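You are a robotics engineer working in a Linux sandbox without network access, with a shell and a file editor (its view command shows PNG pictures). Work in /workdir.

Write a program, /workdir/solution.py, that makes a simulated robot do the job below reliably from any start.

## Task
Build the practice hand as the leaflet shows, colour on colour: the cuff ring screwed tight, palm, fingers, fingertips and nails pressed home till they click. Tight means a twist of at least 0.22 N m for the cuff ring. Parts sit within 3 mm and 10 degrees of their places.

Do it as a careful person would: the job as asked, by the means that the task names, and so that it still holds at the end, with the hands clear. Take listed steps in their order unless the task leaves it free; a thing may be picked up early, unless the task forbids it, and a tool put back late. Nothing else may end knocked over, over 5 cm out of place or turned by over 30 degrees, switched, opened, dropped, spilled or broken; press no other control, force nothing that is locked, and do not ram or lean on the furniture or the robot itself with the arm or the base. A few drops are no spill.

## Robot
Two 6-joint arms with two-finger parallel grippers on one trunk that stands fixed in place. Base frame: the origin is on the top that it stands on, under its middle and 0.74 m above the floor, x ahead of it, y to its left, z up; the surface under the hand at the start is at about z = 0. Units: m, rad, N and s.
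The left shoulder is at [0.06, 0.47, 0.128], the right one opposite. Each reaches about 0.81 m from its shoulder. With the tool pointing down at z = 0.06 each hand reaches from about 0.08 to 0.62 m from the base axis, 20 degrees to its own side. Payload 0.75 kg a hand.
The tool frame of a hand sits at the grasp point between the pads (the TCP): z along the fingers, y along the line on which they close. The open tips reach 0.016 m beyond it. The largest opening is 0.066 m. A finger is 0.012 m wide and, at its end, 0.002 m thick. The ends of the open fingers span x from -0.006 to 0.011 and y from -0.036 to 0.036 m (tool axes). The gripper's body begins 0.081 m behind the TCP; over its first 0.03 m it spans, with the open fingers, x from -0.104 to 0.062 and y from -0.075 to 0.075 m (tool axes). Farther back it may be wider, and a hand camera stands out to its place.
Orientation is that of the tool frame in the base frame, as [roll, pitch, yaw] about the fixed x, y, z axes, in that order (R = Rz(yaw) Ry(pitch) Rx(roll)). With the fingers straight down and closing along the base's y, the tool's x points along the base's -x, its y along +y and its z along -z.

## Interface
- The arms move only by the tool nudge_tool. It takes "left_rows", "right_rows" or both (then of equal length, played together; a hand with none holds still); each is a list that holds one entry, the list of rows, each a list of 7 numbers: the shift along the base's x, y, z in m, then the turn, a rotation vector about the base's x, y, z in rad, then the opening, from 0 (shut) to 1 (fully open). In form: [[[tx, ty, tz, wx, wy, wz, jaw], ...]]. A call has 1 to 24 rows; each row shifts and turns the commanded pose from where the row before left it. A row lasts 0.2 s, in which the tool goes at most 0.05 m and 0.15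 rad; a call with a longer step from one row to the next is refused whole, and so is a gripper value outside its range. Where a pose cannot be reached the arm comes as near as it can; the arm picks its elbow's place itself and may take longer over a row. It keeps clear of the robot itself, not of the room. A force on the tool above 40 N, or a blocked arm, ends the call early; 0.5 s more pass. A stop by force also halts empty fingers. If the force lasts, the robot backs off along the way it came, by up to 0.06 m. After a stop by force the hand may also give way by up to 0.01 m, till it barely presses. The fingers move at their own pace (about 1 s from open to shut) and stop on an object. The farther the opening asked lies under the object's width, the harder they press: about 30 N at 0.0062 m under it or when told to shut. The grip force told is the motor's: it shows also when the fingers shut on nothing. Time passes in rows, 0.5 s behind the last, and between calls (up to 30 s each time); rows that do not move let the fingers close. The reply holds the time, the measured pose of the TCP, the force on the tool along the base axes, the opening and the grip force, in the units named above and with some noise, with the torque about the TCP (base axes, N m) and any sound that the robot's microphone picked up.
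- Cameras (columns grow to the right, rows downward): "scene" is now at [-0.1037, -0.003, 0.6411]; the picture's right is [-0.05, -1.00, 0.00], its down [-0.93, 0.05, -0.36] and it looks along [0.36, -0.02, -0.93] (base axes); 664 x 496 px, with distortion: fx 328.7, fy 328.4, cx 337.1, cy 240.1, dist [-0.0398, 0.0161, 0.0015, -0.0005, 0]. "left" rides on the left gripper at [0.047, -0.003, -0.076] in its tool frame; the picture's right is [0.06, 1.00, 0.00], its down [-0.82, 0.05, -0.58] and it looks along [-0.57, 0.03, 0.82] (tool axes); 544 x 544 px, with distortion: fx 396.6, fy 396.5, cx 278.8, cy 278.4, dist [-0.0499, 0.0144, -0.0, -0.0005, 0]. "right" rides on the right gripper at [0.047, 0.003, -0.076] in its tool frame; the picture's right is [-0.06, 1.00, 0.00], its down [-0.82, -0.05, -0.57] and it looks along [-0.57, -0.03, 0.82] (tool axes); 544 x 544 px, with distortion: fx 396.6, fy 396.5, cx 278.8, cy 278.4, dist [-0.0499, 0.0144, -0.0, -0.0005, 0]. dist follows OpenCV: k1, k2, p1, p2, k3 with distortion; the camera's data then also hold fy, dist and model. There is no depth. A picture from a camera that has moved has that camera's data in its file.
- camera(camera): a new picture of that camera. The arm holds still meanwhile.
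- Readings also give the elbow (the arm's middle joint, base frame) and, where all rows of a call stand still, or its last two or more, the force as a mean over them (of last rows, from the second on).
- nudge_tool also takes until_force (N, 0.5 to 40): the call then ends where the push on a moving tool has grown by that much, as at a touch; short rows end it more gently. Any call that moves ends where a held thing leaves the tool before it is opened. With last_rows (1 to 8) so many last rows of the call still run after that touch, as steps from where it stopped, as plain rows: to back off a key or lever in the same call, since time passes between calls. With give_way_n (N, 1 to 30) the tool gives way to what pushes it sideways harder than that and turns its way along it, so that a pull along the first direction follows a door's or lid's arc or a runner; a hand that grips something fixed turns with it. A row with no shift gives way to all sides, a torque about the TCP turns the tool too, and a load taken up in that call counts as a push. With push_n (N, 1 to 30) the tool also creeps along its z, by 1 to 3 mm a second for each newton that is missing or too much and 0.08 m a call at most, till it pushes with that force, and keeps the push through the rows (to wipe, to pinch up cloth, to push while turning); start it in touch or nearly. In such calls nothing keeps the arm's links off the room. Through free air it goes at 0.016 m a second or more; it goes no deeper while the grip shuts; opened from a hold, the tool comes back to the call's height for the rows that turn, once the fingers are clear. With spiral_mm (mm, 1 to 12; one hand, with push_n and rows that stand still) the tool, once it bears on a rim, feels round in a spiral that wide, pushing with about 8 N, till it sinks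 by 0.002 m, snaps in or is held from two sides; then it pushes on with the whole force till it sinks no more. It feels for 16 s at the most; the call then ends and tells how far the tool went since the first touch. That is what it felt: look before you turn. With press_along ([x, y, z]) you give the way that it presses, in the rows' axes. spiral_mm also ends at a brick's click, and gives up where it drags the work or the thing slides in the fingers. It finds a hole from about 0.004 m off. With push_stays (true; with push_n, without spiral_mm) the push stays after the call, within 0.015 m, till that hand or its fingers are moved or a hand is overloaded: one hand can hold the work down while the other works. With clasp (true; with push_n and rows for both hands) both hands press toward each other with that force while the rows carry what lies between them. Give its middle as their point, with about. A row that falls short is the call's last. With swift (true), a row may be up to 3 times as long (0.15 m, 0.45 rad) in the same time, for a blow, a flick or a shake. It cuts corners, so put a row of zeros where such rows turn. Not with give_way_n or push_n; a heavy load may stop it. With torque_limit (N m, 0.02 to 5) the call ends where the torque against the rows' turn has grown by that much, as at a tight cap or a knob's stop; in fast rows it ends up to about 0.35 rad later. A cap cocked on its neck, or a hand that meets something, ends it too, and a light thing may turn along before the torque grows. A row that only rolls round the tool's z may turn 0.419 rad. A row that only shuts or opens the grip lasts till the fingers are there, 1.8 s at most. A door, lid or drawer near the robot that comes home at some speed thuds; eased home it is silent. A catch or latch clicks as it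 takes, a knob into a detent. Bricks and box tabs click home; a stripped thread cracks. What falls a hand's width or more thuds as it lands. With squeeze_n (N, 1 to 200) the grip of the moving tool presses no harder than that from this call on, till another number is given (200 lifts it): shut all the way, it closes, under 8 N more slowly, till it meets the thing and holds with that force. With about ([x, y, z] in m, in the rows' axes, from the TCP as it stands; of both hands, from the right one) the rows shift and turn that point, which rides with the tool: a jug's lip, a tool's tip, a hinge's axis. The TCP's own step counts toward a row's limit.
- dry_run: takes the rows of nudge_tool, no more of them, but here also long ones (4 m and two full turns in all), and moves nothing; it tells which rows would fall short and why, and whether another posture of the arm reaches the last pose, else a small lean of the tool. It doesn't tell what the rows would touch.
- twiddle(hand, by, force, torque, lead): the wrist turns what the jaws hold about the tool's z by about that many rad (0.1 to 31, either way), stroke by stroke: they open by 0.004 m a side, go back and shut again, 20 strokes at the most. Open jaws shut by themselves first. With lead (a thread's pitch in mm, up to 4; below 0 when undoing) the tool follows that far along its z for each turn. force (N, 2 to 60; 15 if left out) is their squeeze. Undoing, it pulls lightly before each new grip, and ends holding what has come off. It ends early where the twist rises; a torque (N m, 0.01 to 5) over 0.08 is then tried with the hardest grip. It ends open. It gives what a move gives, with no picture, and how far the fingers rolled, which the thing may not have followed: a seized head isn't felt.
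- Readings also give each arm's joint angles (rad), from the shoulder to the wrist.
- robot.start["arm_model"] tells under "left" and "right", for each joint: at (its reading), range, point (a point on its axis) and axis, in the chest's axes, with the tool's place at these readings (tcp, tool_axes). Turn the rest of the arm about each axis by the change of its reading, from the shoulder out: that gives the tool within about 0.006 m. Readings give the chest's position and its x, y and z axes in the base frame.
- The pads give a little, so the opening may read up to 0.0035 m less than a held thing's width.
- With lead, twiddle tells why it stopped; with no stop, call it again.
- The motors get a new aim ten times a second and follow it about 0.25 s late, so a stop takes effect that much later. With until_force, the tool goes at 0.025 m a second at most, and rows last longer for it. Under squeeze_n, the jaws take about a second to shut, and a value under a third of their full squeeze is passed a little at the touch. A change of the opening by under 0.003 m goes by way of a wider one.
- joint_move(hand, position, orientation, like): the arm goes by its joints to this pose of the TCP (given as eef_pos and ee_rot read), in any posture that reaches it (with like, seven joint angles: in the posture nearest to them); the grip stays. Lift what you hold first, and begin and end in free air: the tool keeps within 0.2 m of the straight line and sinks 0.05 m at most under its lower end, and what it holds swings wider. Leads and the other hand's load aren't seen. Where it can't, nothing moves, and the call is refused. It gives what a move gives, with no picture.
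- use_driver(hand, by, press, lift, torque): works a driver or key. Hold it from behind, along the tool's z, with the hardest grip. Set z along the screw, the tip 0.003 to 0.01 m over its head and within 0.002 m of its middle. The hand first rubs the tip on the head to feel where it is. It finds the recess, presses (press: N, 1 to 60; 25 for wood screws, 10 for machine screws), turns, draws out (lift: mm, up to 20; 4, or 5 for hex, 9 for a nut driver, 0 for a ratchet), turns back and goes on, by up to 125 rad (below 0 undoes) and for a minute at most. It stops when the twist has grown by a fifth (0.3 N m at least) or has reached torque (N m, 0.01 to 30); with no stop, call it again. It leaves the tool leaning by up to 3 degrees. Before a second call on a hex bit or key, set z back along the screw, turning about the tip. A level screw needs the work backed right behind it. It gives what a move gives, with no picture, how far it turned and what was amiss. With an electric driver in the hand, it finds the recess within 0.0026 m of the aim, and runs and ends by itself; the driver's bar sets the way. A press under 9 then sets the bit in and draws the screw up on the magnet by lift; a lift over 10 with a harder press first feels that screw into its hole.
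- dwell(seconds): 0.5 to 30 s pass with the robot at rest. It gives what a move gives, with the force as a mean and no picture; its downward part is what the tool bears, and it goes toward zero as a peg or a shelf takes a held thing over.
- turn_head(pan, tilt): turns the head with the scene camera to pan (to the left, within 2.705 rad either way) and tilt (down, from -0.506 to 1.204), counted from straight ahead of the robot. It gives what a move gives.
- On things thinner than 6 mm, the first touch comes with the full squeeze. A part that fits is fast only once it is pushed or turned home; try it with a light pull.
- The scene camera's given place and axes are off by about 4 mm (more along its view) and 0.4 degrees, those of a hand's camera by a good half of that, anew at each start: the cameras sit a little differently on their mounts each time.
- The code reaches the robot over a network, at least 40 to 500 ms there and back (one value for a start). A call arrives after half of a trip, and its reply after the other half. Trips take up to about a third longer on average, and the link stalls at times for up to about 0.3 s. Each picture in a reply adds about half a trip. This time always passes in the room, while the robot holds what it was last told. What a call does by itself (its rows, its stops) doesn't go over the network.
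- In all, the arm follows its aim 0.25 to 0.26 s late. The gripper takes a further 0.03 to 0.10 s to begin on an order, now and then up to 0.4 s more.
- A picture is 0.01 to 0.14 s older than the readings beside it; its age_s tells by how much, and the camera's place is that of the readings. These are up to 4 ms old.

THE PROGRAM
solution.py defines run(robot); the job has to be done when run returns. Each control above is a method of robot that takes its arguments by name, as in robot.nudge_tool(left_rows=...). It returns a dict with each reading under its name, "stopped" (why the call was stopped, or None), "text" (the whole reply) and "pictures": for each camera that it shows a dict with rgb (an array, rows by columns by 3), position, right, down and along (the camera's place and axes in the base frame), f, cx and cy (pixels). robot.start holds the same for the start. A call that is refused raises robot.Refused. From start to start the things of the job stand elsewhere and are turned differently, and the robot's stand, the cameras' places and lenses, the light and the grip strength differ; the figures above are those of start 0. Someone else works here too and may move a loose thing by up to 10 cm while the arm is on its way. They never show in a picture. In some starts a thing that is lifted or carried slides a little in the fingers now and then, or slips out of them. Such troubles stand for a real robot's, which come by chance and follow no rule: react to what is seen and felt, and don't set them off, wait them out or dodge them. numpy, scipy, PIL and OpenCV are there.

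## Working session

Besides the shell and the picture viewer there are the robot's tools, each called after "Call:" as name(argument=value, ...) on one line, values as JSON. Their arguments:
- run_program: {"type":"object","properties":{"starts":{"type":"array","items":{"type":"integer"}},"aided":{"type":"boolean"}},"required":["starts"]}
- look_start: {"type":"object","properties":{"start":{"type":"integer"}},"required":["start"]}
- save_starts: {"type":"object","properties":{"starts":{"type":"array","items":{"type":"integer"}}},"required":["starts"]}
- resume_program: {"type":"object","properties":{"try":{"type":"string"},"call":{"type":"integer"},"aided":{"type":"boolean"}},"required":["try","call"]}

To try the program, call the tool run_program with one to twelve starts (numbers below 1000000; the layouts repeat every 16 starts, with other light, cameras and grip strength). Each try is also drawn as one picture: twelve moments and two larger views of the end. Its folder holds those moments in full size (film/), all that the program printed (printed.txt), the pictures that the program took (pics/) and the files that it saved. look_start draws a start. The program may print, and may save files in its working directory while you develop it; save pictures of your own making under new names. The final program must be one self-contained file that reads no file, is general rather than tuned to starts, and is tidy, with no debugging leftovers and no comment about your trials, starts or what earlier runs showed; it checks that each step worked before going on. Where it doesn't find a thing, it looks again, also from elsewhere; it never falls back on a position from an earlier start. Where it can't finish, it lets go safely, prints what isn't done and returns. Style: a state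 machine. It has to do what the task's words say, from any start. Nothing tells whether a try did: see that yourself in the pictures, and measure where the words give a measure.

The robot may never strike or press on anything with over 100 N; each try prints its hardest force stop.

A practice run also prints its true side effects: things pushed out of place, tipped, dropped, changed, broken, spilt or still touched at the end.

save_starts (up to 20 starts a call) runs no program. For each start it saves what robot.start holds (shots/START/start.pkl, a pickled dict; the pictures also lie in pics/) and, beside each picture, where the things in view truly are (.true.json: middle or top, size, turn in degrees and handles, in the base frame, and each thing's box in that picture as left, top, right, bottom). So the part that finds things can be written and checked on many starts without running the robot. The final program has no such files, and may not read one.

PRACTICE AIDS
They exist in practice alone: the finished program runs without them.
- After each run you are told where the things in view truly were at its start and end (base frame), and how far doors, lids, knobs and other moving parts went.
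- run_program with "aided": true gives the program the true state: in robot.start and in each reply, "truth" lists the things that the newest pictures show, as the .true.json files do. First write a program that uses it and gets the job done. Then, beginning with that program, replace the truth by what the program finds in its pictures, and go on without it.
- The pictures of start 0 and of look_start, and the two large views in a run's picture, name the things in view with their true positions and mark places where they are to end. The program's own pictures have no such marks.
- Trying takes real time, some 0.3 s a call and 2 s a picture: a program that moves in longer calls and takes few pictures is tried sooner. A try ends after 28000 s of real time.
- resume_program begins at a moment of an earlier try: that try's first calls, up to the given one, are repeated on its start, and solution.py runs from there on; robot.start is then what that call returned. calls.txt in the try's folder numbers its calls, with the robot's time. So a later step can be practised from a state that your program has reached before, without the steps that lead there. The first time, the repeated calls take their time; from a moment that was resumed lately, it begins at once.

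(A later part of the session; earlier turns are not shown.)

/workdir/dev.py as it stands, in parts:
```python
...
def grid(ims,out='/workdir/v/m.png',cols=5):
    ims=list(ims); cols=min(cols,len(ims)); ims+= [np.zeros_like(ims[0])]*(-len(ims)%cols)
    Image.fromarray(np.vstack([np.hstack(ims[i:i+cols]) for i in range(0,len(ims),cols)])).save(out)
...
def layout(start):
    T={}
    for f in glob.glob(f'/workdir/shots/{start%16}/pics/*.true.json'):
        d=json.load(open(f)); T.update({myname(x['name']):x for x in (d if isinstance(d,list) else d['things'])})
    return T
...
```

```bash
cd /workdir; cat src/c_see.py
```

```text
# ---------------------------------------------------------------- pictures

# For each stuff: hue (degrees in the log-colour plane), its tolerance, least and most
# colourfulness, least and most brightness against the table.
LOOKS = np.array([
    (0, 999, -9, 9, -9, 9),          # any
    (-42, 20, 0.16, 1.15, 0.1, 9),   # skin
    (0, 999, -9, 0.2, 0.33, 9),      # white
    (0, 999, -9, 0.28, -9, 0.6),     # dark
    (0, 999, -9, 0.22, -9, 9),       # metal
    (0, 999, -9, 9, -9, 0.55),       # hole
    (3, 24, 0.4, 9, -9, 9),          # red
    (-78, 16, 0.55, 9, 0.1, 9),      # yellow
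    (-152, 35, 0.25, 9, -9, 9),      # green
    (135, 35, 0.42, 9, -9, 9),       # blue
    (53, 26, 0.3, 9, -9, 9),         # purple
    (-76, 18, 0.45, 9, -9, 9),       # gold
    (0, 999, -9, 0.28, -9, 0.4),     # jaw
], np.float32)


GAMMA = 2.0


def ramp(x, width):
    return np.clip(0.5 + x / width, 0, 1)


def camera_pose(picture):
    axes = np.column_stack([picture[k] for k in ("right", "down", "along")])
    return pose(picture["position"], Rotation.from_matrix(axes).as_matrix())


class View:
    """One picture, white-balanced. Its camera has the pose eye on a carrier."""

    def __init__(self, picture, carrier, eye):
        self.carrier, self.eye = carrier, eye
        self.f = np.array([picture["f"], picture.get("fy", picture["f"])])
        self.centre = np.array([picture["cx"], picture["cy"]])
        self.dist = np.array(picture.get("dist", np.zeros(5)), float)
        rgb = np.asarray(picture["rgb"], np.float32)[..., :3]
        self.size = np.array(rgb.shape[1::-1])
        sample = rgb[::4, ::4].reshape(-1, 3) + 1
        pale = sample[(sample.max(1) < 1.22 * sample.min(1)) & (sample.max(1) < 252)]
        bright = pale[pale.sum(1) >= 0.8 * np.percentile(pale.sum(1), 92)] if len(pale) > 200 else sample
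        self.white = np.median(bright, axis=0)
        self.rgb = cv2.GaussianBlur(rgb * (200 / self.white).astype(np.float32), (0, 0), 0.6)
        self.masks = {}

    @property
    def T(self):
        return self.carrier.T @ self.eye

    def pixels(self, points):
        """Where points in the camera's frame show."""
        x, y = (points[:, :2] / np.maximum(points[:, 2:], 0.01)).T
        k1, k2, p1, p2 = self.dist[:4]
        r = np.minimum(x * x + y * y, 2.0)
        k = 1 + k1 * r + k2 * r * r
        return self.centre + self.f * np.c_[x * k + 2 * p1 * x * y + p2 * (r + 2 * x * x),
                                            y * k + 2 * p2 * x * y + p1 * (r + 2 * y * y)]

    def project(self, points):
        return self.pixels(carry(inv(self.T), np.atleast_2d(points)))

    def rays(self, pixels):
        K = np.array([[self.f[0], 0, self.centre[0]], [0, self.f[1], self.centre[1]], [0, 0, 1]])
        xy = cv2.undistortPoints(np.array(pixels, float).reshape(-1, 1, 2), K, self.dist)[:, 0]
        rays = np.c_[xy, np.ones(len(xy))] @ self.T[:3, :3].T
        return rays / norm(rays)[:, None]

    def on_plane(self, pixels, z):
        rays = self.rays(pixels)
        return self.T[:3, 3] + rays * ((z - self.T[2, 3]) / np.minimum(rays[:, 2:], -0.02))

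    def mask(self, stuff):
        if stuff not in self.masks:
            if "traits" not in self.masks:
                self.masks["traits"] = traits(self.rgb)
            self.masks[stuff] = likeness(self.masks["traits"], LOOKS[stuff])
        return self.masks[stuff]


def traits(rgb):
    logs = np.log(np.maximum(rgb, 0) + 8)
    a, b = logs[..., 0] - logs[..., 1], logs[..., 2] - logs[..., 1]
    return np.degrees(np.arctan2(b, a)), np.hypot(a, b), rgb.mean(-1) / 200


def likeness(seen, look):
    hue, strength, light = seen
    off = np.abs((hue - look[0] + 180) % 360 - 180)
    return (ramp(look[1] - off, 10) * ramp(strength - look[2], 0.12) * ramp(look[3] - strength, 0.15)
            * ramp(light - look[4], 0.12) * ramp(look[5] - light, 0.2))


class Body:
    """A shape at a pose: in the base frame, or in the frame of what it is on (a body or a hand)."""

    def __init__(self, shape, T, on=None):
        self.shape, self.T, self.on = shape, T, on
        self.mute = False
        self.match = self.seen = 0.0

    @property
    def place(self):
        return self.T if self.on is None else self.on.place @ self.T

    def chain(self):
        return [self] + ([] if self.on is None else self.on.chain())

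    def shift(self, step):
        self.T = nudged(self.T, step)


class Drawing:
    """The bodies as the view should show them, painted far to near."""

    def __init__(self, view, bodies):
        clouds, rows, count = [], [], 0
        for b, body in enumerate(bodies):
            s, T = body.shape, inv(view.T) @ body.place
            eye = inv(T)[:3, 3]
            cloud = carry(T, s.points)
            facing = ((eye - s.points[s.start]) * s.normal).sum(1) >= 0
            shown = facing & (np.minimum.reduceat(cloud[:, 2], s.start) > 0.012)
            far = np.abs(s.height - eye[2]) - (s.stuff == JAW)
            rows.append(np.c_[far, s.start + count, s.end + count, s.stuff, s.surface_of + 1000 * b,
                              s.trust * (not body.mute), np.full(len(far), b)][shown])
            clouds.append(cloud)
            count += len(cloud)
        self.cloud = np.concatenate(clouds)
        self.first = np.cumsum([0] + [len(c) for c in clouds])
        self.uv = np.clip(view.pixels(self.cloud), -1500, 2000).astype(np.float32)
        rows = np.concatenate(rows)
        rows = np.r_[[[9, 0, 0, ANY, -1, 0, -1]], rows[np.argsort(-rows[:, 0], kind="stable")]]
        self.stuff, self.surface, self.body = rows[:, [3, 4, 6]].T.astype(int)
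        self.trust = rows[:, 5]
        self.ranks = np.zeros(view.size[::-1], np.uint16)
        self.hulls = []
        fixed = np.round(self.uv * 16).astype(np.int32)
        for rank, (start, end) in enumerate(rows[1:, 1:3].astype(int).tolist(), 1):
            hull = cv2.convexHull(self.uv[start:end], returnPoints=False)[:, 0] + start
            cv2.fillConvexPoly(self.ranks, fixed[hull], rank, 8, 4)
            if self.trust[rank] > 0 and len(hull) > 2:
                self.hulls.append((rank, hull))

    def rank_at(self, uv):
        u, v = np.round(uv).astype(int).T
        return self.ranks[np.clip(v, 0, self.ranks.shape[0] - 1), np.clip(u, 0, self.ranks.shape[1] - 1)]

    def edges(self, pitch=3.0):
        """Points along the visible edges, with their outward normals and the stuff on both sides."""
        if not self.hulls:
            return None
        a = np.concatenate([h for _, h in self.hulls])
        sizes = np.array([len(h) for _, h in self.hulls])
        following = np.arange(1, len(a) + 1)
        following[np.cumsum(sizes) - 1] -= sizes
        b, rank = a[following], np.repeat([r for r, _ in self.hulls], sizes)
        along = (self.uv[b] - self.uv[a]).astype(float)
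        length = norm(along) + 1e-9
        reach = np.cumsum(length)
        at = np.arange(pitch / 2, reach[-1], pitch)
        k = np.searchsorted(reach, at)
        t = (1 - (reach[k] - at) / length[k])[:, None]
        a, b, rank = a[k], b[k], rank[k]
        uv = self.uv[a] + t * along[k]
        normal = along[k][:, ::-1] * (1, -1) / length[k][:, None]
        inner, outer = self.rank_at(uv - 1.2 * normal), self.rank_at(uv + 1.6 * normal)
        keep = ((self.surface[inner] == self.surface[rank]) & (outer < rank)
                & (self.surface[outer] != self.surface[rank])
                & (self.stuff[self.rank_at(uv + 5 * normal)] != JAW)
                & (uv > 6).all(1) & (uv < np.array(self.ranks.shape[::-1]) - 7).all(1))
        a, b, t, rank, outer = a[keep], b[keep], t[keep], rank[keep], outer[keep]
        return dict(uv=uv[keep], normal=normal[keep], point=self.cloud[a] * (1 - t) + self.cloud[b] * t,
                    inside=self.stuff[rank], outside=self.stuff[outer], trust=self.trust[rank],
                    body=self.body[rank], corners=(a, b, t))


def find_edges(view, edges, reach):
    """How far along its normal each edge point truly shows (pixels), and how sure that is."""
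    steps = np.arange(-reach - 3, reach + 3.1, 0.5, dtype=np.float32)
    line = edges["uv"][:, None] + steps[None, :, None] * edges["normal"][:, None]
    side = edges["normal"][:, None, ::-1] * (1, -1)
    colours = sum(cv2.remap(view.rgb, (line + k * side).astype(np.float32), None, cv2.INTER_LINEAR,
                            borderMode=cv2.BORDER_REPLICATE) for k in (-1, 0, 1)) / 3
    n = len(steps)
    light = (np.maximum(colours, 0) / 200) ** GAMMA
    slope = norm(light[:, 7:n - 3] - light[:, 3:n - 7])
    contrast = norm(colours[:, 7:n - 3] - colours[:, 3:n - 7])[:, 1:-1]
    seen = traits(colours)
    inner = likeness(seen, LOOKS[edges["inside"]].T[..., None])
    outer = likeness(seen, LOOKS[edges["outside"]].T[..., None])
    unknown = ((edges["outside"] == ANY) & np.isin(edges["inside"], (SKIN, DARK, GOLD)))[:, None]
    outer = np.where(unknown, 1 - 0.7 * inner, outer)
    mid, before, after = slope[:, 1:-1], slope[:, :-2], slope[:, 2:]
    fits = (0.08 + 0.92 * np.maximum(inner[:, 2:n - 10], inner[:, :n - 12])) \
        * (0.08 + 0.92 * np.maximum(outer[:, 10:n - 2], outer[:, 12:]))
    score = (mid >= before) * (mid > after) * contrast ** 2 / (contrast ** 2 + 18 ** 2) * fits
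    best = np.argmax(score * np.exp(-0.7 * (steps[6:-6] / reach) ** 2), axis=1)
    row = np.arange(len(best))
    mid, before, after = mid[row, best], before[row, best], after[row, best]
    offset = steps[6:-6][best] + 0.25 * np.clip((after - before) / (2 * mid - before - after + 1e-6), -1, 1)
    return offset, score[row, best]


def pixel_gradient(view, edges):
    """Pixels along each edge's normal for a metre that its point moves in the camera's frame."""
    X = edges["point"]
    xy = X[:, :2] / X[:, 2:]
    n = edges["normal"] * view.f / X[:, 2:] * (1 + 2 * view.dist[0] * (xy ** 2).sum(1, keepdims=True))
    return np.c_[n, -(n * xy).sum(1)]


def sway_of(loose, points, moved):
    """How the points move in the base frame as the loose things do; moved says which thing carries which."""
    J = np.zeros((len(points), 3, 6 * len(loose)))
    for k, thing in enumerate(loose):
        rows, place = moved[k] != 0, thing.place
        axes = place[:3, :3] @ thing.T[:3, :3].T
        J[rows, :, 6 * k:6 * k + 3] = axes
        J[rows, :, 6 * k + 3:6 * k + 6] = np.cross(axes.T, points[rows, None] - place[:3, 3]).transpose(0, 2, 1)
        J[rows, :, 6 * k:6 * k + 6] *= moved[k][rows, None, None]
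    return J


def fit(view, bodies, loose, prior, reaches, starts=None):
    """Moves the loose things till the bodies' edges lie on the picture's. The first of them carries
    the camera; prior is their joint covariance. Gives the whole step and the new covariance.
    A body's outline may show a little stouter or slimmer than drawn: that says nothing of its distance."""
    starts = starts or [thing.T for thing in loose]
    size, extra = 6 * len(loose), 2 * len(bodies)
    moves = np.array([[thing in body.chain() for body in bodies] for thing in loose], float)
    moves[0] -= 1
    H0 = np.eye(size + extra)
    H0[:size, :size] = np.linalg.inv(prior)
    H = H0
    for body in bodies:
        body.match = body.seen = 0.0
    for reach in reaches:
        edges = Drawing(view, bodies).edges()
        if edges is None or len(edges["uv"]) < 8:
            break
        offset, score = find_edges(view, edges, reach)
        g = pixel_gradient(view, edges) @ view.T[:3, :3].T
        J = np.zeros((len(g), size + extra))
        J[:, :size] = np.einsum("ni,nij->nj", g, sway_of(loose, carry(view.T, edges["point"]), moves[:, edges["body"]]))
        skin = edges["inside"] == SKIN
        J[np.arange(len(g)), size + 2 * edges["body"] + skin] = (
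            (edges["outside"] != edges["inside"]) * np.hypot(0.25, np.where(skin, 0.15, 0.04) * MM * norm(g)))
        pull = H0[:, :size] @ np.concatenate([gap(T0, thing.T) for T0, thing in zip(starts, loose)])
        step = np.zeros(size + extra)
        for width in np.array([0.8, 0.5, 0.3, 0.3]) * reach:
            w = score * edges["trust"] / (1 + ((offset - J @ step) / width) ** 2) ** 2
            H = H0 + J.T @ (J * w[:, None])
            step = np.linalg.solve(H, pull + J.T @ (w * offset))
        for k, thing in enumerate(loose):
            thing.T = nudged(thing.T, step[6 * k:6 * k + 6])
        good = np.minimum(score / 0.4, 1) * np.exp(-0.5 * ((offset - J @ step) / 0.8) ** 2)
        plain = edges["trust"] * np.where(edges["inside"] == edges["outside"], 0.25, 1)
        for k, body in enumerate(bodies):
            rows = edges["body"] == k
            body.seen = plain[rows].sum()
            body.match = (good * plain)[rows].sum() / (body.seen + 1e-6)
    return np.concatenate([gap(thing.T, T0) for T0, thing in zip(starts, loose)]), np.linalg.inv(H)[:size, :size]


def slide(view, bodies, moving, reach):
    """The shift in the picture, up to reach pixels, that best lays the moving bodies' colours on it."""
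    drawing = Drawing(view, bodies)
    stuff = drawing.stuff[drawing.ranks]
    shown = np.array([not b.mute and b in moving for b in bodies] + [False])[drawing.body][drawing.ranks]
    if shown.sum() < 20:
        return np.zeros(2), 0.0
    x, y, w, h = cv2.boundingRect(cv2.dilate(shown.astype(np.uint8), np.ones((13, 13), np.uint8)))
    stuff, shown = stuff[y:y + h, x:x + w], shown[y:y + h, x:x + w]
    total, full = 0.0, 1e-6
    for kind in np.unique(stuff[shown]):
        if kind in (ANY, METAL, WHITE, HOLE):
            continue
        inside = ((stuff == kind) & shown).astype(np.uint8)
        around = cv2.dilate(inside, np.ones((11, 11), np.uint8)) * (stuff != kind) * (stuff != JAW)
        core = cv2.erode(inside, np.ones((15, 15), np.uint8))
        weight = 3.0 if RED <= kind <= PURPLE else 1.0 if kind != DARK else 0.5
        pattern = weight * (inside - 0.8 * core - 0.6 * around).astype(np.float32)
        seen = cv2.copyMakeBorder(view.mask(kind), reach, reach, reach, reach, cv2.BORDER_REPLICATE)
        total = total + cv2.matchTemplate(seen[y:y + h + 2 * reach, x:x + w + 2 * reach], pattern, cv2.TM_CCORR)
        full += pattern[pattern > 0].sum()
    if np.isscalar(total):
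        return np.zeros(2), 0.0
    steps = np.arange(-reach, reach + 1) / reach
    score = total / full - 0.12 * (steps[:, None] ** 2 + steps ** 2)
    v, u = np.unravel_index(np.argmax(score), score.shape)
    return np.array([u - reach, v - reach], float), total[v, u] / full
```

```bash
cd /workdir; cat src/d_arm.py src/e_world.py
```

```text
# ---------------------------------------------------------------- the arms

UPPER_ARM = np.array([0.05955, 0.0, 0.3])
FOREARM, HAND = 0.3, 0.2
LOWEST = np.array([-3.05, -1.81, 0.04, -3.05, 0.15, -3.05])
HIGHEST = np.array([3.05, 1.22, 3.1, 3.05, 2.199, 3.05])
STIFFNESS = np.array([43.0, 265.0, 227.0, 10.0, 37.0, 10.4])       # N m per rad
SLACK = np.array([0.32, 0.36, 0.48, 0.13, 0.14, 0.26]) * DEG       # what a joint's friction holds back
SAG = np.array([0.0, -0.5, -0.55, 0.0, -0.1, 0.0]) * DEG           # and what the arm's weight does
OPENING = 0.066
DOWN = np.diag([-1.0, 1.0, -1.0])


def links(shoulder, q):
    """The tool's pose, and a point on each joint's axis and that axis."""
    waist = rot_z(q[0])
    upper = waist @ rot_y(q[1])
    fore = upper @ rot_y(q[2]) @ rot_z(q[3])
    tool = fore @ rot_y(q[4]) @ rot_z(q[5])
    elbow = shoulder + upper @ UPPER_ARM
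    wrist = elbow + FOREARM * fore[:, 2]
    return (pose(wrist + HAND * tool[:, 2], tool), np.array([shoulder, shoulder, elbow, wrist, wrist, wrist]),
            np.array([UP, waist[:, 1], waist[:, 1], fore[:, 2], fore[:, 1], tool[:, 2]]))


def jacobian(shoulder, q, point):
    _, points, axes = links(shoulder, q)
    return np.r_[np.cross(axes, point - points).T, axes.T]


def joints_for(shoulder, T):
    """The joint angles for one pose or many; NaN where the arm is too short."""
    R = T[..., :3, :3]
    w = T[..., :3, 3] - HAND * R[..., 2] - shoulder
    waist, out = np.arctan2(w[..., 1], w[..., 0]), np.hypot(w[..., 0], w[..., 1])
    upper, crook = norm(UPPER_ARM), np.arctan2(UPPER_ARM[0], UPPER_ARM[2])
    c = ((w * w).sum(-1) - upper ** 2 - FOREARM ** 2) / (2 * upper * FOREARM)
    bend = np.arccos(np.where(np.abs(c) < 1, c, np.nan))
    lift = np.arctan2(out, w[..., 2]) - np.arctan2(FOREARM * np.sin(bend), upper + FOREARM * np.cos(bend))
    cw, sw, cp, sp = np.cos(waist), np.sin(waist), np.cos(lift + bend), np.sin(lift + bend)
    x, y, z = (np.einsum("...i,...ij->...j", np.stack(axis, -1), R)
               for axis in ((cw * cp, sw * cp, -sp), (-sw, cw, 0 * cw), (cw * sp, sw * sp, cp)))
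    return np.stack([waist, lift - crook, bend + crook, np.arctan2(y[..., 2], x[..., 2]),
                     np.arccos(np.clip(z[..., 2], -1, 1)), np.arctan2(z[..., 1], -z[..., 0])], -1)


def leeway(q):
    """How far the joints are from their limits, a stretched elbow counting as one."""
    return np.nan_to_num(np.minimum(np.minimum(q - LOWEST, HIGHEST - q).min(-1), q[..., 2] - 0.5), nan=-9)


class Belief:
    """The joint covariance of all that is estimated. Each owner holds its own mean and can shift it."""

    def __init__(self):
        self.slots, self.P = {}, np.zeros((0, 0))

    def reset(self, owner, spread):
        if owner not in self.slots:
            self.slots[owner] = slice(len(self.P), len(self.P) + len(spread))
            self.P = np.pad(self.P, (0, len(spread)))
        self.fade(owner, np.zeros(len(spread)), spread)

    def fade(self, owner, keep, spread):
        slot = self.slots[owner]
        self.P[slot] *= keep[:, None]
        self.P[:, slot] *= keep
        self.P[slot, slot] += covariance(spread)

    def loosen(self, owner, spread):
        self.fade(owner, np.ones(len(spread)), spread)

    def spread(self, owner):
        return np.sqrt(np.diag(self.P)[self.slots[owner]])

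    def map(self, owners):
        """How the owners' poses follow from the state."""
        G = np.zeros((6 * len(owners), len(self.P)))
        for k, owner in enumerate(owners):
            G[6 * k:6 * k + 6, self.slots[owner]] = owner.sway()
        return G

    def learn(self, G, prior, step, posterior):
        gain = np.linalg.solve(prior, G @ self.P).T
        self.P -= gain @ (prior - posterior) @ gain.T
        self.P = (self.P + self.P.T) / 2
        change = gain @ step
        for owner, slot in self.slots.items():
            owner.shift(change[slot])


def covariance(spread):
    spread = np.asarray(spread, float)
    return np.diag(spread ** 2) if spread.ndim == 1 else spread


class Arm:
    """One arm. T is the true pose of its jaws: the readings, with the errors learnt so far."""

    PLAY = 0.12 * DEG

    def __init__(self, robot, side, belief):
        self.robot, self.side, self.belief = robot, side, belief
        start = robot.start
        self.shoulder = np.array(start["chest position"]) + start["arm_model"][side]["point"][1]
        self.offsets, self.play, self.flange = np.zeros(6), np.zeros(6), pose([0.0016, 0.0009, 0.001])
        belief.reset(self, np.r_[np.array([1.5, 1, 1, 3.5, 2, 3]) * DEG, [self.PLAY] * 6,
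                                 [1.2 * MM] * 3, [0.25 * DEG] * 3])
        self.sag, self.jaw, self.held, self.q, self.aim = SAG.copy(), 1.0, None, None, None
        self.jaws = Body(None, np.eye(4), self)
        self.take(start)
        self.eye = inv(self.told) @ camera_pose(start["pictures"][side])

    @property
    def place(self):
        return self.T

    def chain(self):
        return [self]

    def shift(self, step):
        self.offsets, self.play = self.offsets + step[:6], self.play + step[6:12]
        self.flange = nudged(self.flange, step[12:])
        self.T = self.pose_at(self.q)

    def sway(self):
        J = jacobian(self.shoulder, self.q + self.offsets, self.T[:3, 3])
        return np.c_[J, J, np.kron(np.eye(2), self.T[:3, :3])]

    def pose_at(self, q):
        return links(self.shoulder, q + self.offsets + self.play)[0] @ self.flange

    def joints_at(self, T):
        """The joint readings at which the jaws truly have this pose."""
        return joints_for(self.shoulder, T @ inv(self.flange)) - self.offsets - self.play

    def take(self, reply):
        self.reply = reply
        self.force = np.array(reply[self.side + "_wrist_force"])
        self.width = reply[self.side + "_grip_width"]
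        self.jaws.shape = jaws_shape(self.width)
        turn = Rotation.from_euler("xyz", reply[self.side + "_ee_rot"]).as_matrix()
        self.is_at(pose(reply[self.side + "_eef_pos"], turn))

    def is_at(self, told):
        self.told = told
        q = joints_for(self.shoulder, told)
        if np.isnan(q).any():
            q = self.q
        if self.q is not None:
            keep = np.exp(-np.abs(q - self.q).max() / 0.15 - 0.01)
            self.play = self.play * keep
            self.belief.fade(self, np.r_[np.ones(6), [keep] * 6, np.ones(6)],
                             np.r_[[0.02 * DEG * (1 - keep)] * 6, [self.PLAY * np.sqrt(1 - keep ** 2)] * 6, np.zeros(6)])
        self.q = q
        self.T = self.pose_at(q)

    def call(self, tool, **arguments):
        self.take(getattr(self.robot, tool)(**arguments))
        return self.reply

    def sync(self):
        """Sets the command to a known pose: the one at which the arm stays where it is."""
        self.aim = self.q + self.sag
        T = links(self.shoulder, self.aim)[0]
        try:
            self.call("joint_move", hand=self.side, position=T[:3, 3].tolist(),
                      orientation=Rotation.from_matrix(T[:3, :3]).as_euler("xyz").tolist(),
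                      like=self.reply[self.side + "_joint angles"])
        except self.robot.Refused:
            pass

    def send(self, rows, **options):
        for k in range(0, len(rows), 24):
            self.call("nudge_tool", **{self.side + "_rows": [np.array(rows[k:k + 24]).tolist()]}, **options)
            if self.reply["stopped"]:
                self.aim = self.q.copy()
                return False
        return True

    def command(self, aims, jaw=None, pace=1.0, rest=0, **options):
        """Takes the command through these joint angles."""
        self.jaw = self.jaw if jaw is None else jaw
        rows = []
        for a, b in zip([self.aim] + list(aims), aims):
            count = 1
            while True:
                poses = [links(self.shoulder, q)[0] for q in np.linspace(a, b, count + 1)]
                steps = np.array([gap(B, A) for A, B in zip(poses, poses[1:])])
                over = max(norm(steps[:, :3]).max() / 0.047, norm(steps[:, 3:]).max() / 0.143,
                           np.abs(b - a).max() / count / 0.2) / pace
                if over <= 1:
                    break
                count = int(np.ceil(count * over))
            rows += [np.r_[step, self.jaw] for step in steps]
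        self.aim = np.array(aims[-1])
        return self.send(rows + [np.r_[np.zeros(6), self.jaw]] * rest, **options)

    def follow(self, path, **options):
        """Takes the joints through these readings, with the command ahead of their friction and sag."""
        aims, lag = [], self.aim - self.q
        for last, q in zip([self.q] + list(path), path):
            way = np.clip((q - last) / (0.12 * DEG), -1, 1)
            lag = lag + np.abs(way) * (self.sag + SLACK * np.sign(way) - lag)
            aims.append(q + lag)
        done = self.command(aims, **options)
        if done and np.abs(self.q - q).max() < 1.5 * DEG:
            self.sag = self.sag + 0.3 * (q - self.q) * (np.abs(way) == 1)
        return done

    def line(self, T, pitch=0.02):
        """Joint readings along the straight way to T."""
        step = gap(T, self.T)
        count = int(np.ceil(max(norm(step[:3]) / pitch, norm(step[3:]) / (5 * pitch), 1)))
        return [self.joints_at(nudged(self.T, step * k / count)) for k in range(1, count + 1)]

    def go(self, T, pitch=0.02, **options):
        path = self.line(T, pitch)
        if leeway(np.array(path)).min() < -0.1:
            return False
        return self.follow(path, **options)

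    def grip(self, jaw, **options):
        self.jaw = jaw
        return self.send([np.r_[np.zeros(6), jaw]] * 2, **options)

    def picture(self):
        return View(self.robot.camera(camera=self.side)["pictures"][self.side], self, self.eye)
# ---------------------------------------------------------------- what is where

STANDING = np.array([0.01, 0.01, 0.0002, 0.15 * DEG, 0.15 * DEG, 10 * DEG])
SEATED = np.array([0.00015, 0.00015, 0.0001, 0.15 * DEG, 0.15 * DEG, 0.7 * DEG])
SHAPE_ERROR = np.array([0.00012] * 3 + [0.25 * DEG] * 3)
CAMERA_ERROR = np.array([0.0001] * 3 + [0.05 * DEG] * 3)
GOOD_MATCH = 0.5


def shape_of(name, covered=()):
    colour, _, kind = name.rpartition(" ")
    if kind == "board":
        return board_shape(colour == "nail")
    if colour:
        return dict(finger=finger_shape, tip=tip_shape, nail=nail_shape)[kind](colour, covered)
    return dict(base=base_shape, wrist=wrist_shape, ring=ring_shape, palm=palm_shape)[kind](covered)


def seat_of(name):
    """The part that this one goes on, and its pose there."""
    colour, _, kind = name.rpartition(" ")
    if kind == "wrist":
        return "base", pose([0, 0, DIM["base"][3] * MM])
    if kind == "ring":
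        return "base", pose([0, 0, 0.019])
    if kind == "palm":
        return "wrist", pose([0, 0, DIM["wrist"][8] * MM])
    if kind == "finger":
        x, z, _ = DIM[colour + " stub"]
        return "palm", pose(np.array([x, 0, z]) * MM)
    if kind == "tip":
        x, z = DIM[colour + " finger"][2:]
        return colour + " finger", pose(np.array([x, 0, z]) * MM)
    _, _, z, _, _, y = DIM[colour + " tip"]
    return colour + " tip", pose(np.array([0, -y, z]) * MM)


class Thing(Body):
    def __init__(self, name, T=None, on=None):
        super().__init__(shape_of(name), T, on)
        self.name = name
        self.colour, _, self.kind = name.rpartition(" ")

    @staticmethod
    def sway():
        return np.eye(6)

    @property
    def middle(self):
        return carry(self.place, self.shape.middle)


class World:
    def __init__(self, robot):
        self.robot, self.belief, self.things = robot, Belief(), {}
        self.arms = [Arm(robot, side, self.belief) for side in ("left", "right")]

    def __getitem__(self, name):
        return self.things[name]

    def put(self, name, T, spread, on=None):
        thing = self.things.setdefault(name, Thing(name))
        thing.T, thing.on = T, on
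        self.belief.reset(thing, spread)
        return thing

    def seat(self, thing):
        """The thing now sits in its place and hides the peg there."""
        name, T = seat_of(thing.name)
        self.put(thing.name, T, SEATED, self[name])
        self[name].shape = shape_of(name, [t.name for t in self.things.values() if t.on is self[name]])
        if thing.kind == "nail":
            thing.shape = shape_of(thing.name, ["tab"])

    def move_to(self, thing, on, spread):
        """The thing now rides on another, or on nothing."""
        self.put(thing.name, thing.place if on is None else inv(on.place) @ thing.place, spread, on)

    def find_jaws(self, arm):
        """Measures where the camera sits between the jaws."""
        view = arm.picture()
        fit(view, [arm.jaws], [arm, arm.jaws], covariance([1e-6] * 6 + [0.002] * 3 + [0.004] * 3), (14, 10, 6, 4, 3, 2))
        if arm.jaws.match > 0.3:
            arm.eye = inv(arm.jaws.T) @ arm.eye
        arm.jaws.T, arm.jaws.mute = np.eye(4), True

    def in_sight(self, view, farthest=0.45):
        seen = []
        for thing in self.things.values():
            x = carry(inv(view.T), thing.middle)
            radius = norm(thing.shape.high - thing.shape.low) / 2
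            if np.abs(x[:2]).max() < radius + 0.72 * x[2] + 0.02 and norm(x) < farthest + radius:
                seen.append(thing)
        return seen

    def look(self, arm, subjects=(), view=None):
        """Takes a picture and learns from it. False, with nothing learnt, if a subject does not show."""
        view = view or arm.picture()
        things = self.in_sight(view)
        bodies = things + [arm.jaws]
        loose = [arm] + [t for t in self.things.values() if any(t in thing.chain() for thing in things)]
        G = self.belief.map(loose)
        prior = G @ self.belief.P @ G.T + covariance(np.r_[CAMERA_ERROR, np.tile(SHAPE_ERROR, len(loose) - 1)])
        starts = [thing.T for thing in loose]
        for thing in things:
            thing.mute = any(isinstance(t, Arm) and t is not arm for t in thing.chain())
        self.line_up(view, bodies, loose, prior, [s for s in subjects if s in things] or things)
        step, posterior = fit(view, bodies, loose, prior, (8, 5, 3), starts)
        for thing in things:
            thing.mute = thing.match < 0.7 * GOOD_MATCH and thing not in subjects
        step, posterior = fit(view, bodies, loose, prior, (2.5, 2), starts)
        for thing, T in zip(loose, starts):
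            thing.T = T
        self.view, self.bodies = view, bodies
        if any(s not in things or s.match < GOOD_MATCH or s.seen < 8 for s in subjects):
            return False
        self.belief.learn(G, prior, step, posterior)
        return True

    def doubt(self, thing, other):
        """The things that carry these two, their covariance, and how the one's origin moves against the other."""
        loose = list(dict.fromkeys(thing.chain() + other.chain()))
        G = self.belief.map(loose)
        moved = np.array([[(t in thing.chain()) - (t in other.chain())] for t in loose])
        return G, G @ self.belief.P @ G.T + 1e-12 * np.eye(len(G)), sway_of(loose, thing.place[None, :3, 3], moved)[0]

    def touch(self, thing, other, error, spread):
        """Learns from a touch that the thing is lower against the other than thought, by so much."""
        G, prior, J = self.doubt(thing, other)
        gain = prior @ J[2] / (J[2] @ prior @ J[2] + spread ** 2)
        self.belief.learn(G, prior, -gain * error, prior - np.outer(gain, J[2] @ prior))

    def line_up(self, view, bodies, loose, prior, subjects):
        """A first, coarse step: each subject that may be far off is slid onto its colours in the picture."""
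        starts, step = [thing.T for thing in loose], np.zeros(len(prior))
        for subject in subjects:
            point = subject.middle
            uv = view.project(point)[0]
            by_point = np.array([(view.project(point + 1e-4 * e)[0] - uv) / 1e-4 for e in np.eye(3)]).T
            moved = np.array([[(thing in subject.chain()) - (k == 0)] for k, thing in enumerate(loose)])
            J = by_point @ sway_of(loose, point[None], moved)[0]
            S = J @ prior @ J.T
            doubt = np.sqrt(np.linalg.eigvalsh(S)[-1])
            if doubt < 3.5 or subject.mute:
                continue
            shift, score = slide(view, bodies, [subject], int(min(3 * doubt + 4, 90)))
            if score > 0.35:
                gain = prior @ J.T @ np.linalg.inv(S + 2.0 ** 2 * np.eye(2))
                step, prior = step + gain @ shift, prior - gain @ J @ prior
                for k, thing in enumerate(loose):
                    thing.T = nudged(starts[k], step[6 * k:6 * k + 6])
```

```bash
cd /workdir; cat dev.py xp.py
```

```text
"""loads the src pieces into one namespace, with development helpers"""
import glob,pickle,json,os,sys,time
def _load():
    g=globals()
    if not os.path.exists('/workdir/src/a_size.py'): g['DIM']=json.load(open('/workdir/dim.json'))
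    for f in sorted(glob.glob('/workdir/src/[a-z]_*.py')): exec(compile(open(f).read(),f,'exec'),g)
_load()
np.set_printoptions(precision=2,suppress=True,linewidth=220)
from PIL import Image
U=np.array([1e3]*3+[57.3]*3)
def overlay(view,bodies,r=None,centre=None,size=400,label='',flip=True):
    d=Drawing(view,bodies); e=d.edges(2.5)
    im=np.clip(view.rgb,0,255).astype(np.uint8)
    if centre is None: centre=view.size/2
    if r is None: r=view.size.max()/2
    s=size/(2*r); M=np.array([[s,0,size/2-s*centre[0]],[0,s,size/2-s*centre[1]]])
    if flip: M=np.array([[-s,0,size/2+s*centre[0]],[0,-s,size/2+s*centre[1]]])
    im=cv2.warpAffine(im,M,(size,size),flags=cv2.INTER_CUBIC)
    if e is not None and len(e['uv']):
        off,sc=find_edges(view,e,2)
        for uv,o,c in zip(e['uv']@M[:,:2].T+M[:,2],off,sc):
            cv2.circle(im,tuple(int(x) for x in np.round(uv*4)),3,(0,255,0) if c>.15 and abs(o)<1 else (255,0,255),-1,cv2.LINE_AA,2)
    cv2.putText(im,label,(2,12),0,0.42,(255,255,0),1,cv2.LINE_AA)
    return im
def grid(ims,out='/workdir/v/m.png',cols=5):
    ims=list(ims); cols=min(cols,len(ims)); ims+= [np.zeros_like(ims[0])]*(-len(ims)%cols)
    Image.fromarray(np.vstack([np.hstack(ims[i:i+cols]) for i in range(0,len(ims),cols)])).save(out)
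def myname(n):
    for k in ('base','wrist','ring','palm'):
        if k in n: return k
    if 'board' in n or n=='leaflet': return n
    return n.split('-')[0].split()[0]+(' nail' if 'nail' in n else ' tip' if 'tip' in n else ' finger')
def true_pose(t):
    s=shape_of(myname(t['name'])); R=rot_z(t['yaw']*DEG); m=s.middle.copy(); m[2]=0
    return pose(np.r_[t['centre'][:2],t['foot_top_z'][0]+(0.006 if 'nail tip' in t['name'] else 0)]-R@m,R)
def layout(start):
    T={}
    for f in glob.glob(f'/workdir/shots/{start%16}/pics/*.true.json'):
        d=json.load(open(f)); T.update({myname(x['name']):x for x in (d if isinstance(d,list) else d['things'])})
    return T
class Tap:
    """stands in for the robot: counts calls, keeps truth and prints unusual text"""
    def __init__(s,robot): s.r=robot; s.start=robot.start; s.Refused=robot.Refused; s.n=0; s.pics=0; s.truth={}; s.note(robot.start); s.clock=0
    def note(s,r): s.truth.update({myname(t['name']):t for t in r.get('truth',[])}); s.clock=r.get('clock',getattr(s,'clock',0))
    def __getattr__(s,k):
        def f(**kw):
            r=getattr(s.r,k)(**kw); s.n+=1; s.pics+=k=='camera'; s.note(r)
            extra=[l for l in r['text'].split('\n') if l and not l.startswith(('clock','left_','right_','chest','head pan','left joints allow','right joints allow','picture','The picture'))]
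            if k not in('camera',) and extra: print('   [%d %s]'%(s.n,k),*dict.fromkeys(x.replace('; the commanded pose is now the measured one','; RESET') for x in extra))
            return r
        return f
"""helpers for physical experiments"""
from dev import *
import dev
IMS=[]
def lean(az,tilt): return rot_z(az)@rot_y(-tilt)@DOWN
def grasp(point,az,tilt,depth=.008):
    R=lean(az,tilt); return pose(np.array(point)-R@[.0024,0,depth],R)
def fresh(robot,start):
    r=Tap(robot); w=World(r); T=layout(start); T.update(r.truth)
    for n,t in T.items():
        if n!='leaflet': w.put(n,true_pose(t),STANDING*[.15,.15,1,1,1,.2])
    for a in w.arms: w.find_jaws(a); a.sync()
    return w
def save(w,tag):
    r=w.robot; w.robot=None; v=getattr(w,'view',None); w.view=None
    for a in w.arms: a.robot=None
    pickle.dump((w,r.n,r.truth),open(f'cp_{tag}.pkl','wb')); w.robot=r; w.view=v
    for a in w.arms: a.robot=r
    print('CHECKPOINT',tag,'call',r.n,'pics',r.pics)
def load(robot,run,tag):
    w,n,tr=pickle.load(open(glob.glob(f'/workdir/runs/{run}*/cp_{tag}.pkl')[0],'rb')); w.robot=r=Tap(robot); r.n=n; r.truth=tr
    for t in w.things.values(): t.shape=shape_of(t.name,[x.name for x in w.things.values() if x.on is t]+['tab']*(t.kind=='nail' and not isinstance(t.on,Arm)))
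    for a in w.arms:
        a.robot=r
        if not hasattr(a,'aim'): a.sag=SAG.copy(); a.sync()
    return w
def look(w,a,subs,tag='',r=130):
    subs=[w[s] for s in subs]; before=a.T; rel=[inv(a.T)@s.place for s in subs]
    ok=w.look(a,subs)
    print(' look',w.robot.n,tag,ok,*['| %s m%.2f n%d d%s'%(s.name,s.match,s.seen,np.round(gap(a.T@inv(before)@before@inv(a.T)@s.place,a.T@x)*U,1)) for s,x in zip(subs,rel)])
    c=w.view.project(subs[0].middle)[0] if subs else None
    IMS.append(overlay(w.view,w.bodies,r=r if subs else None,centre=c,size=380,label=f'{w.robot.n} {tag}')); Image.fromarray(IMS[-1]).save('o_%03d.png'%w.robot.n)
    return ok
def travel(a,T,z=.2,jaw=None):
    up=a.T if a.T[2,3]>z-.01 else shifted(a.T,[0,0,z-a.T[2,3]]); top=T if T[2,3]>z else shifted(T,[0,0,z-T[2,3]])
    if up is not a.T: a.go(up)
    q=a.joints_at(top)
    if leeway(q)<0: print('UNREACH',q); return False
    a.follow([q],jaw=jaw); return a.go(T)
def settle(a,T,point,tol=.0006,n=4):
    for k in range(n+1):
        e=carry(T,point)-carry(a.T,point)
        if norm(e[:2])<tol and abs(e[2])<3*tol or k==n: break
        a.go(T)
    print(' settle',k,e*1e3,gap(T,a.T)[3:]/DEG)
def pick(w,a,name,G,jaw,z=.2,lift=.04):
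    t=w[name]; back=lambda d: shifted(t.place@G,[0,0,d])
    travel(a,back(.06),z,jaw); look(w,a,[name],'far')
    a.go(back(.028)); look(w,a,[name],'near')
    a.go(back(.012)); a.go(back(.004)); settle(a,back(0),[0,0,.008],.001,2)
    a.grip(0); print(' gripped',a.width,a.reply[a.side+'_gripper_force'],'in hand',gap(inv(a.T)@t.place,inv(G))*U)
    w.move_to(t,a,[.0005,.001,.0005,2*DEG,1.5*DEG,2*DEG]); a.held=t; t.shape=shape_of(name)
    a.go(shifted(a.T,[0,0,lift])); look(w,a,[name],'held'); print('   in hand',gap(t.T,inv(G))*U,w.belief.spread(t)*U)
def seat(w,name):
    p,T=seat_of(name); return w[p].place@T
def off(w,name): return gap(inv(seat(w,name))@w[name].place,np.eye(4))*U
def hover(w,a,name,h):
    return shifted(seat(w,name),[0,0,h])@inv(w[name].T)
def rep(w,a,name,tag): print(' ',w.robot.n,tag,'off',off(w,name),'F',a.force,'T',a.reply[a.side+'_torque'],'w',a.width)
def push(a,point,F,**kw):
    """adds the command offset for this force at the point"""
    J=jacobian(a.shoulder,a.q,point); dq=J[:3].T@np.array(F,float)/STIFFNESS
    r=a.command([a.aim+dq],**kw); return r
def sheet(name="sheet.png"): grid([cv2.resize(i,(280,280),interpolation=cv2.INTER_AREA) for i in IMS[-24:]],name,6)
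def quiet():
    sys.stdout=open('log.txt','w',buffering=1)
def spiral(w,a,name,F=10,mm=4,n=2,**kw):
    a.send([np.r_[np.zeros(6),a.jaw]]*n,push_n=F,spiral_mm=mm,press_along=[0,0,-1],**kw); rep(w,a,name,'spiral t=%.1f'%w.robot.clock)
def tr(w,*names):
    for n in names: t=w.robot.truth.get(n); print('   TRUE',n,t and (t['centre'],t['yaw'],t['tilt'],t['foot_top_z']))
def roll(a,by,step=.14,**kw):
    n=int(np.ceil(abs(by)/step)); return a.send([np.r_[0,0,0,0,0,-by/n,a.jaw]]*n,**kw)
def goal(w,name):
    S=np.eye(4); n=name
    while n!='palm': n,T=seat_of(n); S=T@S
    return w['palm'].place@S
def grip_point(name):
    c,k=name.split()
    if k=='finger': d=DIM[name]; return [d[2]*MM,0,(d[3]-8)*MM]
    if k=='tip': return [0,0,(DIM[name][2]-5)*MM]
    return [0,(-DIM[name][1]+1.5)*MM,.0265]
def carry_over(w,a,name,az,tilt,jaw=.55):
    t=w[name]; G=grasp(grip_point(name),az*DEG,tilt*DEG); parent=seat_of(name)[0]
    w.belief.loosen(t,[.002,.002,0,0,0,.03])
    pick(w,a,name,G,jaw,.14,.035)
    z=hover(w,a,name,.045)[2,3]
    travel(a,hover(w,a,name,.045),z); look(w,a,[parent,name],'over',170); rep(w,a,name,'over')
    a.go(hover(w,a,name,.022)); look(w,a,[parent,name],'over',130); rep(w,a,name,'over')
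    h=.012 if t.kind!='nail' else .009
    a.go(hover(w,a,name,h+.004)); settle(a,hover(w,a,name,h),inv(t.T)[:3,:3].T@np.zeros(3)+t.T[:3,3],.0008,3); rep(w,a,name,'ready')
def finish(w,a,name,jaw=.55):
    t=w[name]; parent=seat_of(name)[0]
    w.belief.loosen(t,[.001]*3+[.05]*3); look(w,a,[parent,name],'sp',130); rep(w,a,name,'looked'); tr(w,name)
    a.grip(jaw); w.seat(w[name]); a.held=None
    a.go(shifted(a.T,-.04*a.T[:3,2])); a.sync(); look(w,a,[parent,name],'free',130); rep(w,a,name,'looked'); tr(w,name)
def park(a):
    s=np.sign(a.shoulder[1]); a.go(shifted(a.T,[0,0,max(0,.29-a.T[2,3])])); a.follow([a.joints_at(pose([.25,s*.38,.28],lean(-s*.6,.3)))])
def insert(w,a,name,h,F=12,mm=4,tries=3):
    t=w[name]; parent=seat_of(name)[0]; subs=[parent if name!='palm' else 'base',name]; r=130 if name!='palm' else 270
    for k in range(tries):
        a.go(hover(w,a,name,h+.011)); ok=look(w,a,subs,'over',r); rep(w,a,name,'over')
        if not ok: raise Exception('lost')
        a.go(hover(w,a,name,h+.006)); settle(a,hover(w,a,name,h+.0025),t.T[:3,3],.0008,3); rep(w,a,name,'ready')
        t0=w.robot.clock; spiral(w,a,name,F,mm); print('   took',w.robot.clock-t0)
        snap='heard' in a.reply['text']
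        w.belief.loosen(t,[.001]*3+[.04]*3); look(w,a,subs,'sp',r); rep(w,a,name,'looked'); tr(w,name)
        if not snap and off(w,name)[2]<h*1e3-2:
            for j in range(5):
                push(a,t.place[:3,3],[0,0,-5]); rep(w,a,name,'push'); snap='heard' in a.reply['text']
                if snap: break
            w.belief.loosen(t,[.001]*3+[.04]*3); look(w,a,subs,'pushed',r); rep(w,a,name,'looked')
        if snap: return True
        a.go(shifted(a.T,[0,0,.015])); a.sync(); w.belief.loosen(t,[.0002]*3+[.01]*3)
    raise Exception('failed')
def release(w,a,name,jaw=.55):
    parent=seat_of(name)[0]
    a.grip(jaw); w.seat(w[name]); a.held=None
    a.go(shifted(a.T,-.04*a.T[:3,2])); a.sync(); look(w,a,[name],'free',130); rep(w,a,name,'looked'); tr(w,name)
def fetch(w,a,name,az,tilt,jaw=.55):
    t=w[name]; G=grasp(grip_point(name),az*DEG,tilt*DEG); parent=seat_of(name)[0]
    w.belief.loosen(t,[.002,.002,0,0,0,.03])
    pick(w,a,name,G,jaw,.14,.035)
    z=hover(w,a,name,.045)[2,3]
    travel(a,hover(w,a,name,.045),z); look(w,a,[parent,name],'over',170); rep(w,a,name,'over')
def grip_point(name):
    c,k=name.split()
    if k=='finger': return [0,0,.018]
    if k=='tip': return [0,0,.017]
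    return [0,(-DIM[name][1]+1.5)*MM,.0265]
def insert(w,a,name,h,step=2.5,most=22,tries=3):
    t=w[name]; parent=seat_of(name)[0]; subs=[parent if name!='palm' else 'base',name]; r=130 if name!='palm' else 270
    for k in range(tries):
        a.go(hover(w,a,name,h+.011)); ok=look(w,a,subs,'over',r); rep(w,a,name,'over')
        G_,P_,J_=w.doubt(t,w[parent]); print('   doubt',np.sqrt(np.diag(J_@P_@J_.T))*1e3)
        if not ok: raise Exception('lost')
        a.go(hover(w,a,name,h+.006)); settle(a,hover(w,a,name,h+.002),t.T[:3,3],.0008,3); rep(w,a,name,'ready')
        a.go(hover(w,a,name,h-.004),pace=.1); rep(w,a,name,'enter')
        a.go(hover(w,a,name,-.001),pace=.1); rep(w,a,name,'down'); snap='heard' in a.reply['text']
        if not snap and off(w,name)[2]>h*1e3-2: w.touch(t,w[parent],off(w,name)[2]*MM-h,.0003); rep(w,a,name,'touched')
        w.belief.loosen(t,[.0002]*3+[.01]*3); look(w,a,subs,'in',r); rep(w,a,name,'looked'); tr(w,name)
        if not snap and off(w,name)[2]<h*1e3-3:
            for j in range(int(most/step)):
                push(a,t.place[:3,3],[0,0,-step]); rep(w,a,name,'push %g'%(step*j+step)); snap='heard' in a.reply['text']
                if snap or norm(off(w,name)[:2])>4: break
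            w.belief.loosen(t,[.001]*3+[.04]*3); look(w,a,subs,'pushed',r); rep(w,a,name,'looked'); tr(w,name)
        if snap:
            a.command([a.q+a.sag]); return True
        a.go(shifted(a.T,[0,0,.015])); w.belief.loosen(t,[.0002]*3+[.01]*3)
    raise Exception('failed')
```

```bash
cd /workdir; ls shots/0 shots/0/pics; python3 -c "
from dev import *
ims=[]
for s in range(16):
    im=np.array(Image.open(glob.glob(f'shots/{s}/pics/*scene.png')[0]).convert('RGB'))
    im=cv2.resize(im,(498,372),interpolation=cv2.INTER_AREA); cv2.putText(im,str(s),(4,20),0,.7,(255,255,0),2); ims.append(im)
grid(ims,cols=4)
T=layout(0)
for k,v in T.items(): print(k,{a:b for a,b in v.items() if a in ('centre','yaw','tilt','foot_top_z')})
"
```

```text
shots/0:
pics
start.pkl

shots/0/pics:
000_left.json
000_left.png
000_left.true.json
000_right.json
000_right.png
000_right.true.json
000_scene.json
000_scene.png
000_scene.true.json
base {'centre': [0.161, -0.006, 0.019], 'yaw': 76.0, 'tilt': 0, 'foot_top_z': [0.0, 0.038]}
wrist {'centre': [0.105, 0.125, 0.025], 'yaw': 120.0, 'tilt': 0, 'foot_top_z': [0.0, 0.049]}
ring {'centre': [0.31, -0.044, 0.008], 'yaw': 93.0, 'tilt': 0, 'foot_top_z': [0.0, 0.015]}
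palm {'centre': [0.065, -0.289, 0.055], 'yaw': -166.0, 'tilt': 0, 'foot_top_z': [0.0, 0.109]}
red finger {'centre': [0.054, 0.218, 0.019], 'yaw': 170.0, 'tilt': 0, 'foot_top_z': [0.0, 0.037]}
red tip {'centre': [0.148, 0.193, 0.018], 'yaw': -58.0, 'tilt': 0, 'foot_top_z': [0.0, 0.036]}
red nail {'centre': [0.229, -0.234, 0.03], 'yaw': -88.0, 'tilt': 0, 'foot_top_z': [0.012, 0.048]}
yellow finger {'centre': [0.263, 0.134, 0.035], 'yaw': 67.0, 'tilt': 0, 'foot_top_z': [0.01, 0.059]}
yellow tip {'centre': [0.199, 0.234, 0.03], 'yaw': -155.0, 'tilt': 0, 'foot_top_z': [0.01, 0.05]}
yellow nail {'centre': [0.232, -0.33, 0.03], 'yaw': -88.0, 'tilt': 0, 'foot_top_z': [0.012, 0.048]}
green finger {'centre': [0.35, 0.019, 0.027], 'yaw': 103.0, 'tilt': 0, 'foot_top_z': [0.0, 0.054]}
green tip {'centre': [0.348, 0.207, 0.022], 'yaw': 138.0, 'tilt': 0, 'foot_top_z': [0.0, 0.043]}
green nail {'centre': [0.228, -0.186, 0.03], 'yaw': -88.0, 'tilt': 0, 'foot_top_z': [0.012, 0.048]}
blue finger {'centre': [0.374, 0.389, 0.026], 'yaw': 104.0, 'tilt': 0, 'foot_top_z': [0.0, 0.051]}
blue tip {'centre': [0.351, 0.058, 0.021], 'yaw': 96.0, 'tilt': 0, 'foot_top_z': [0.0, 0.041]}
blue nail {'centre': [0.226, -0.138, 0.03], 'yaw': -88.0, 'tilt': 0, 'foot_top_z': [0.012, 0.048]}
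```

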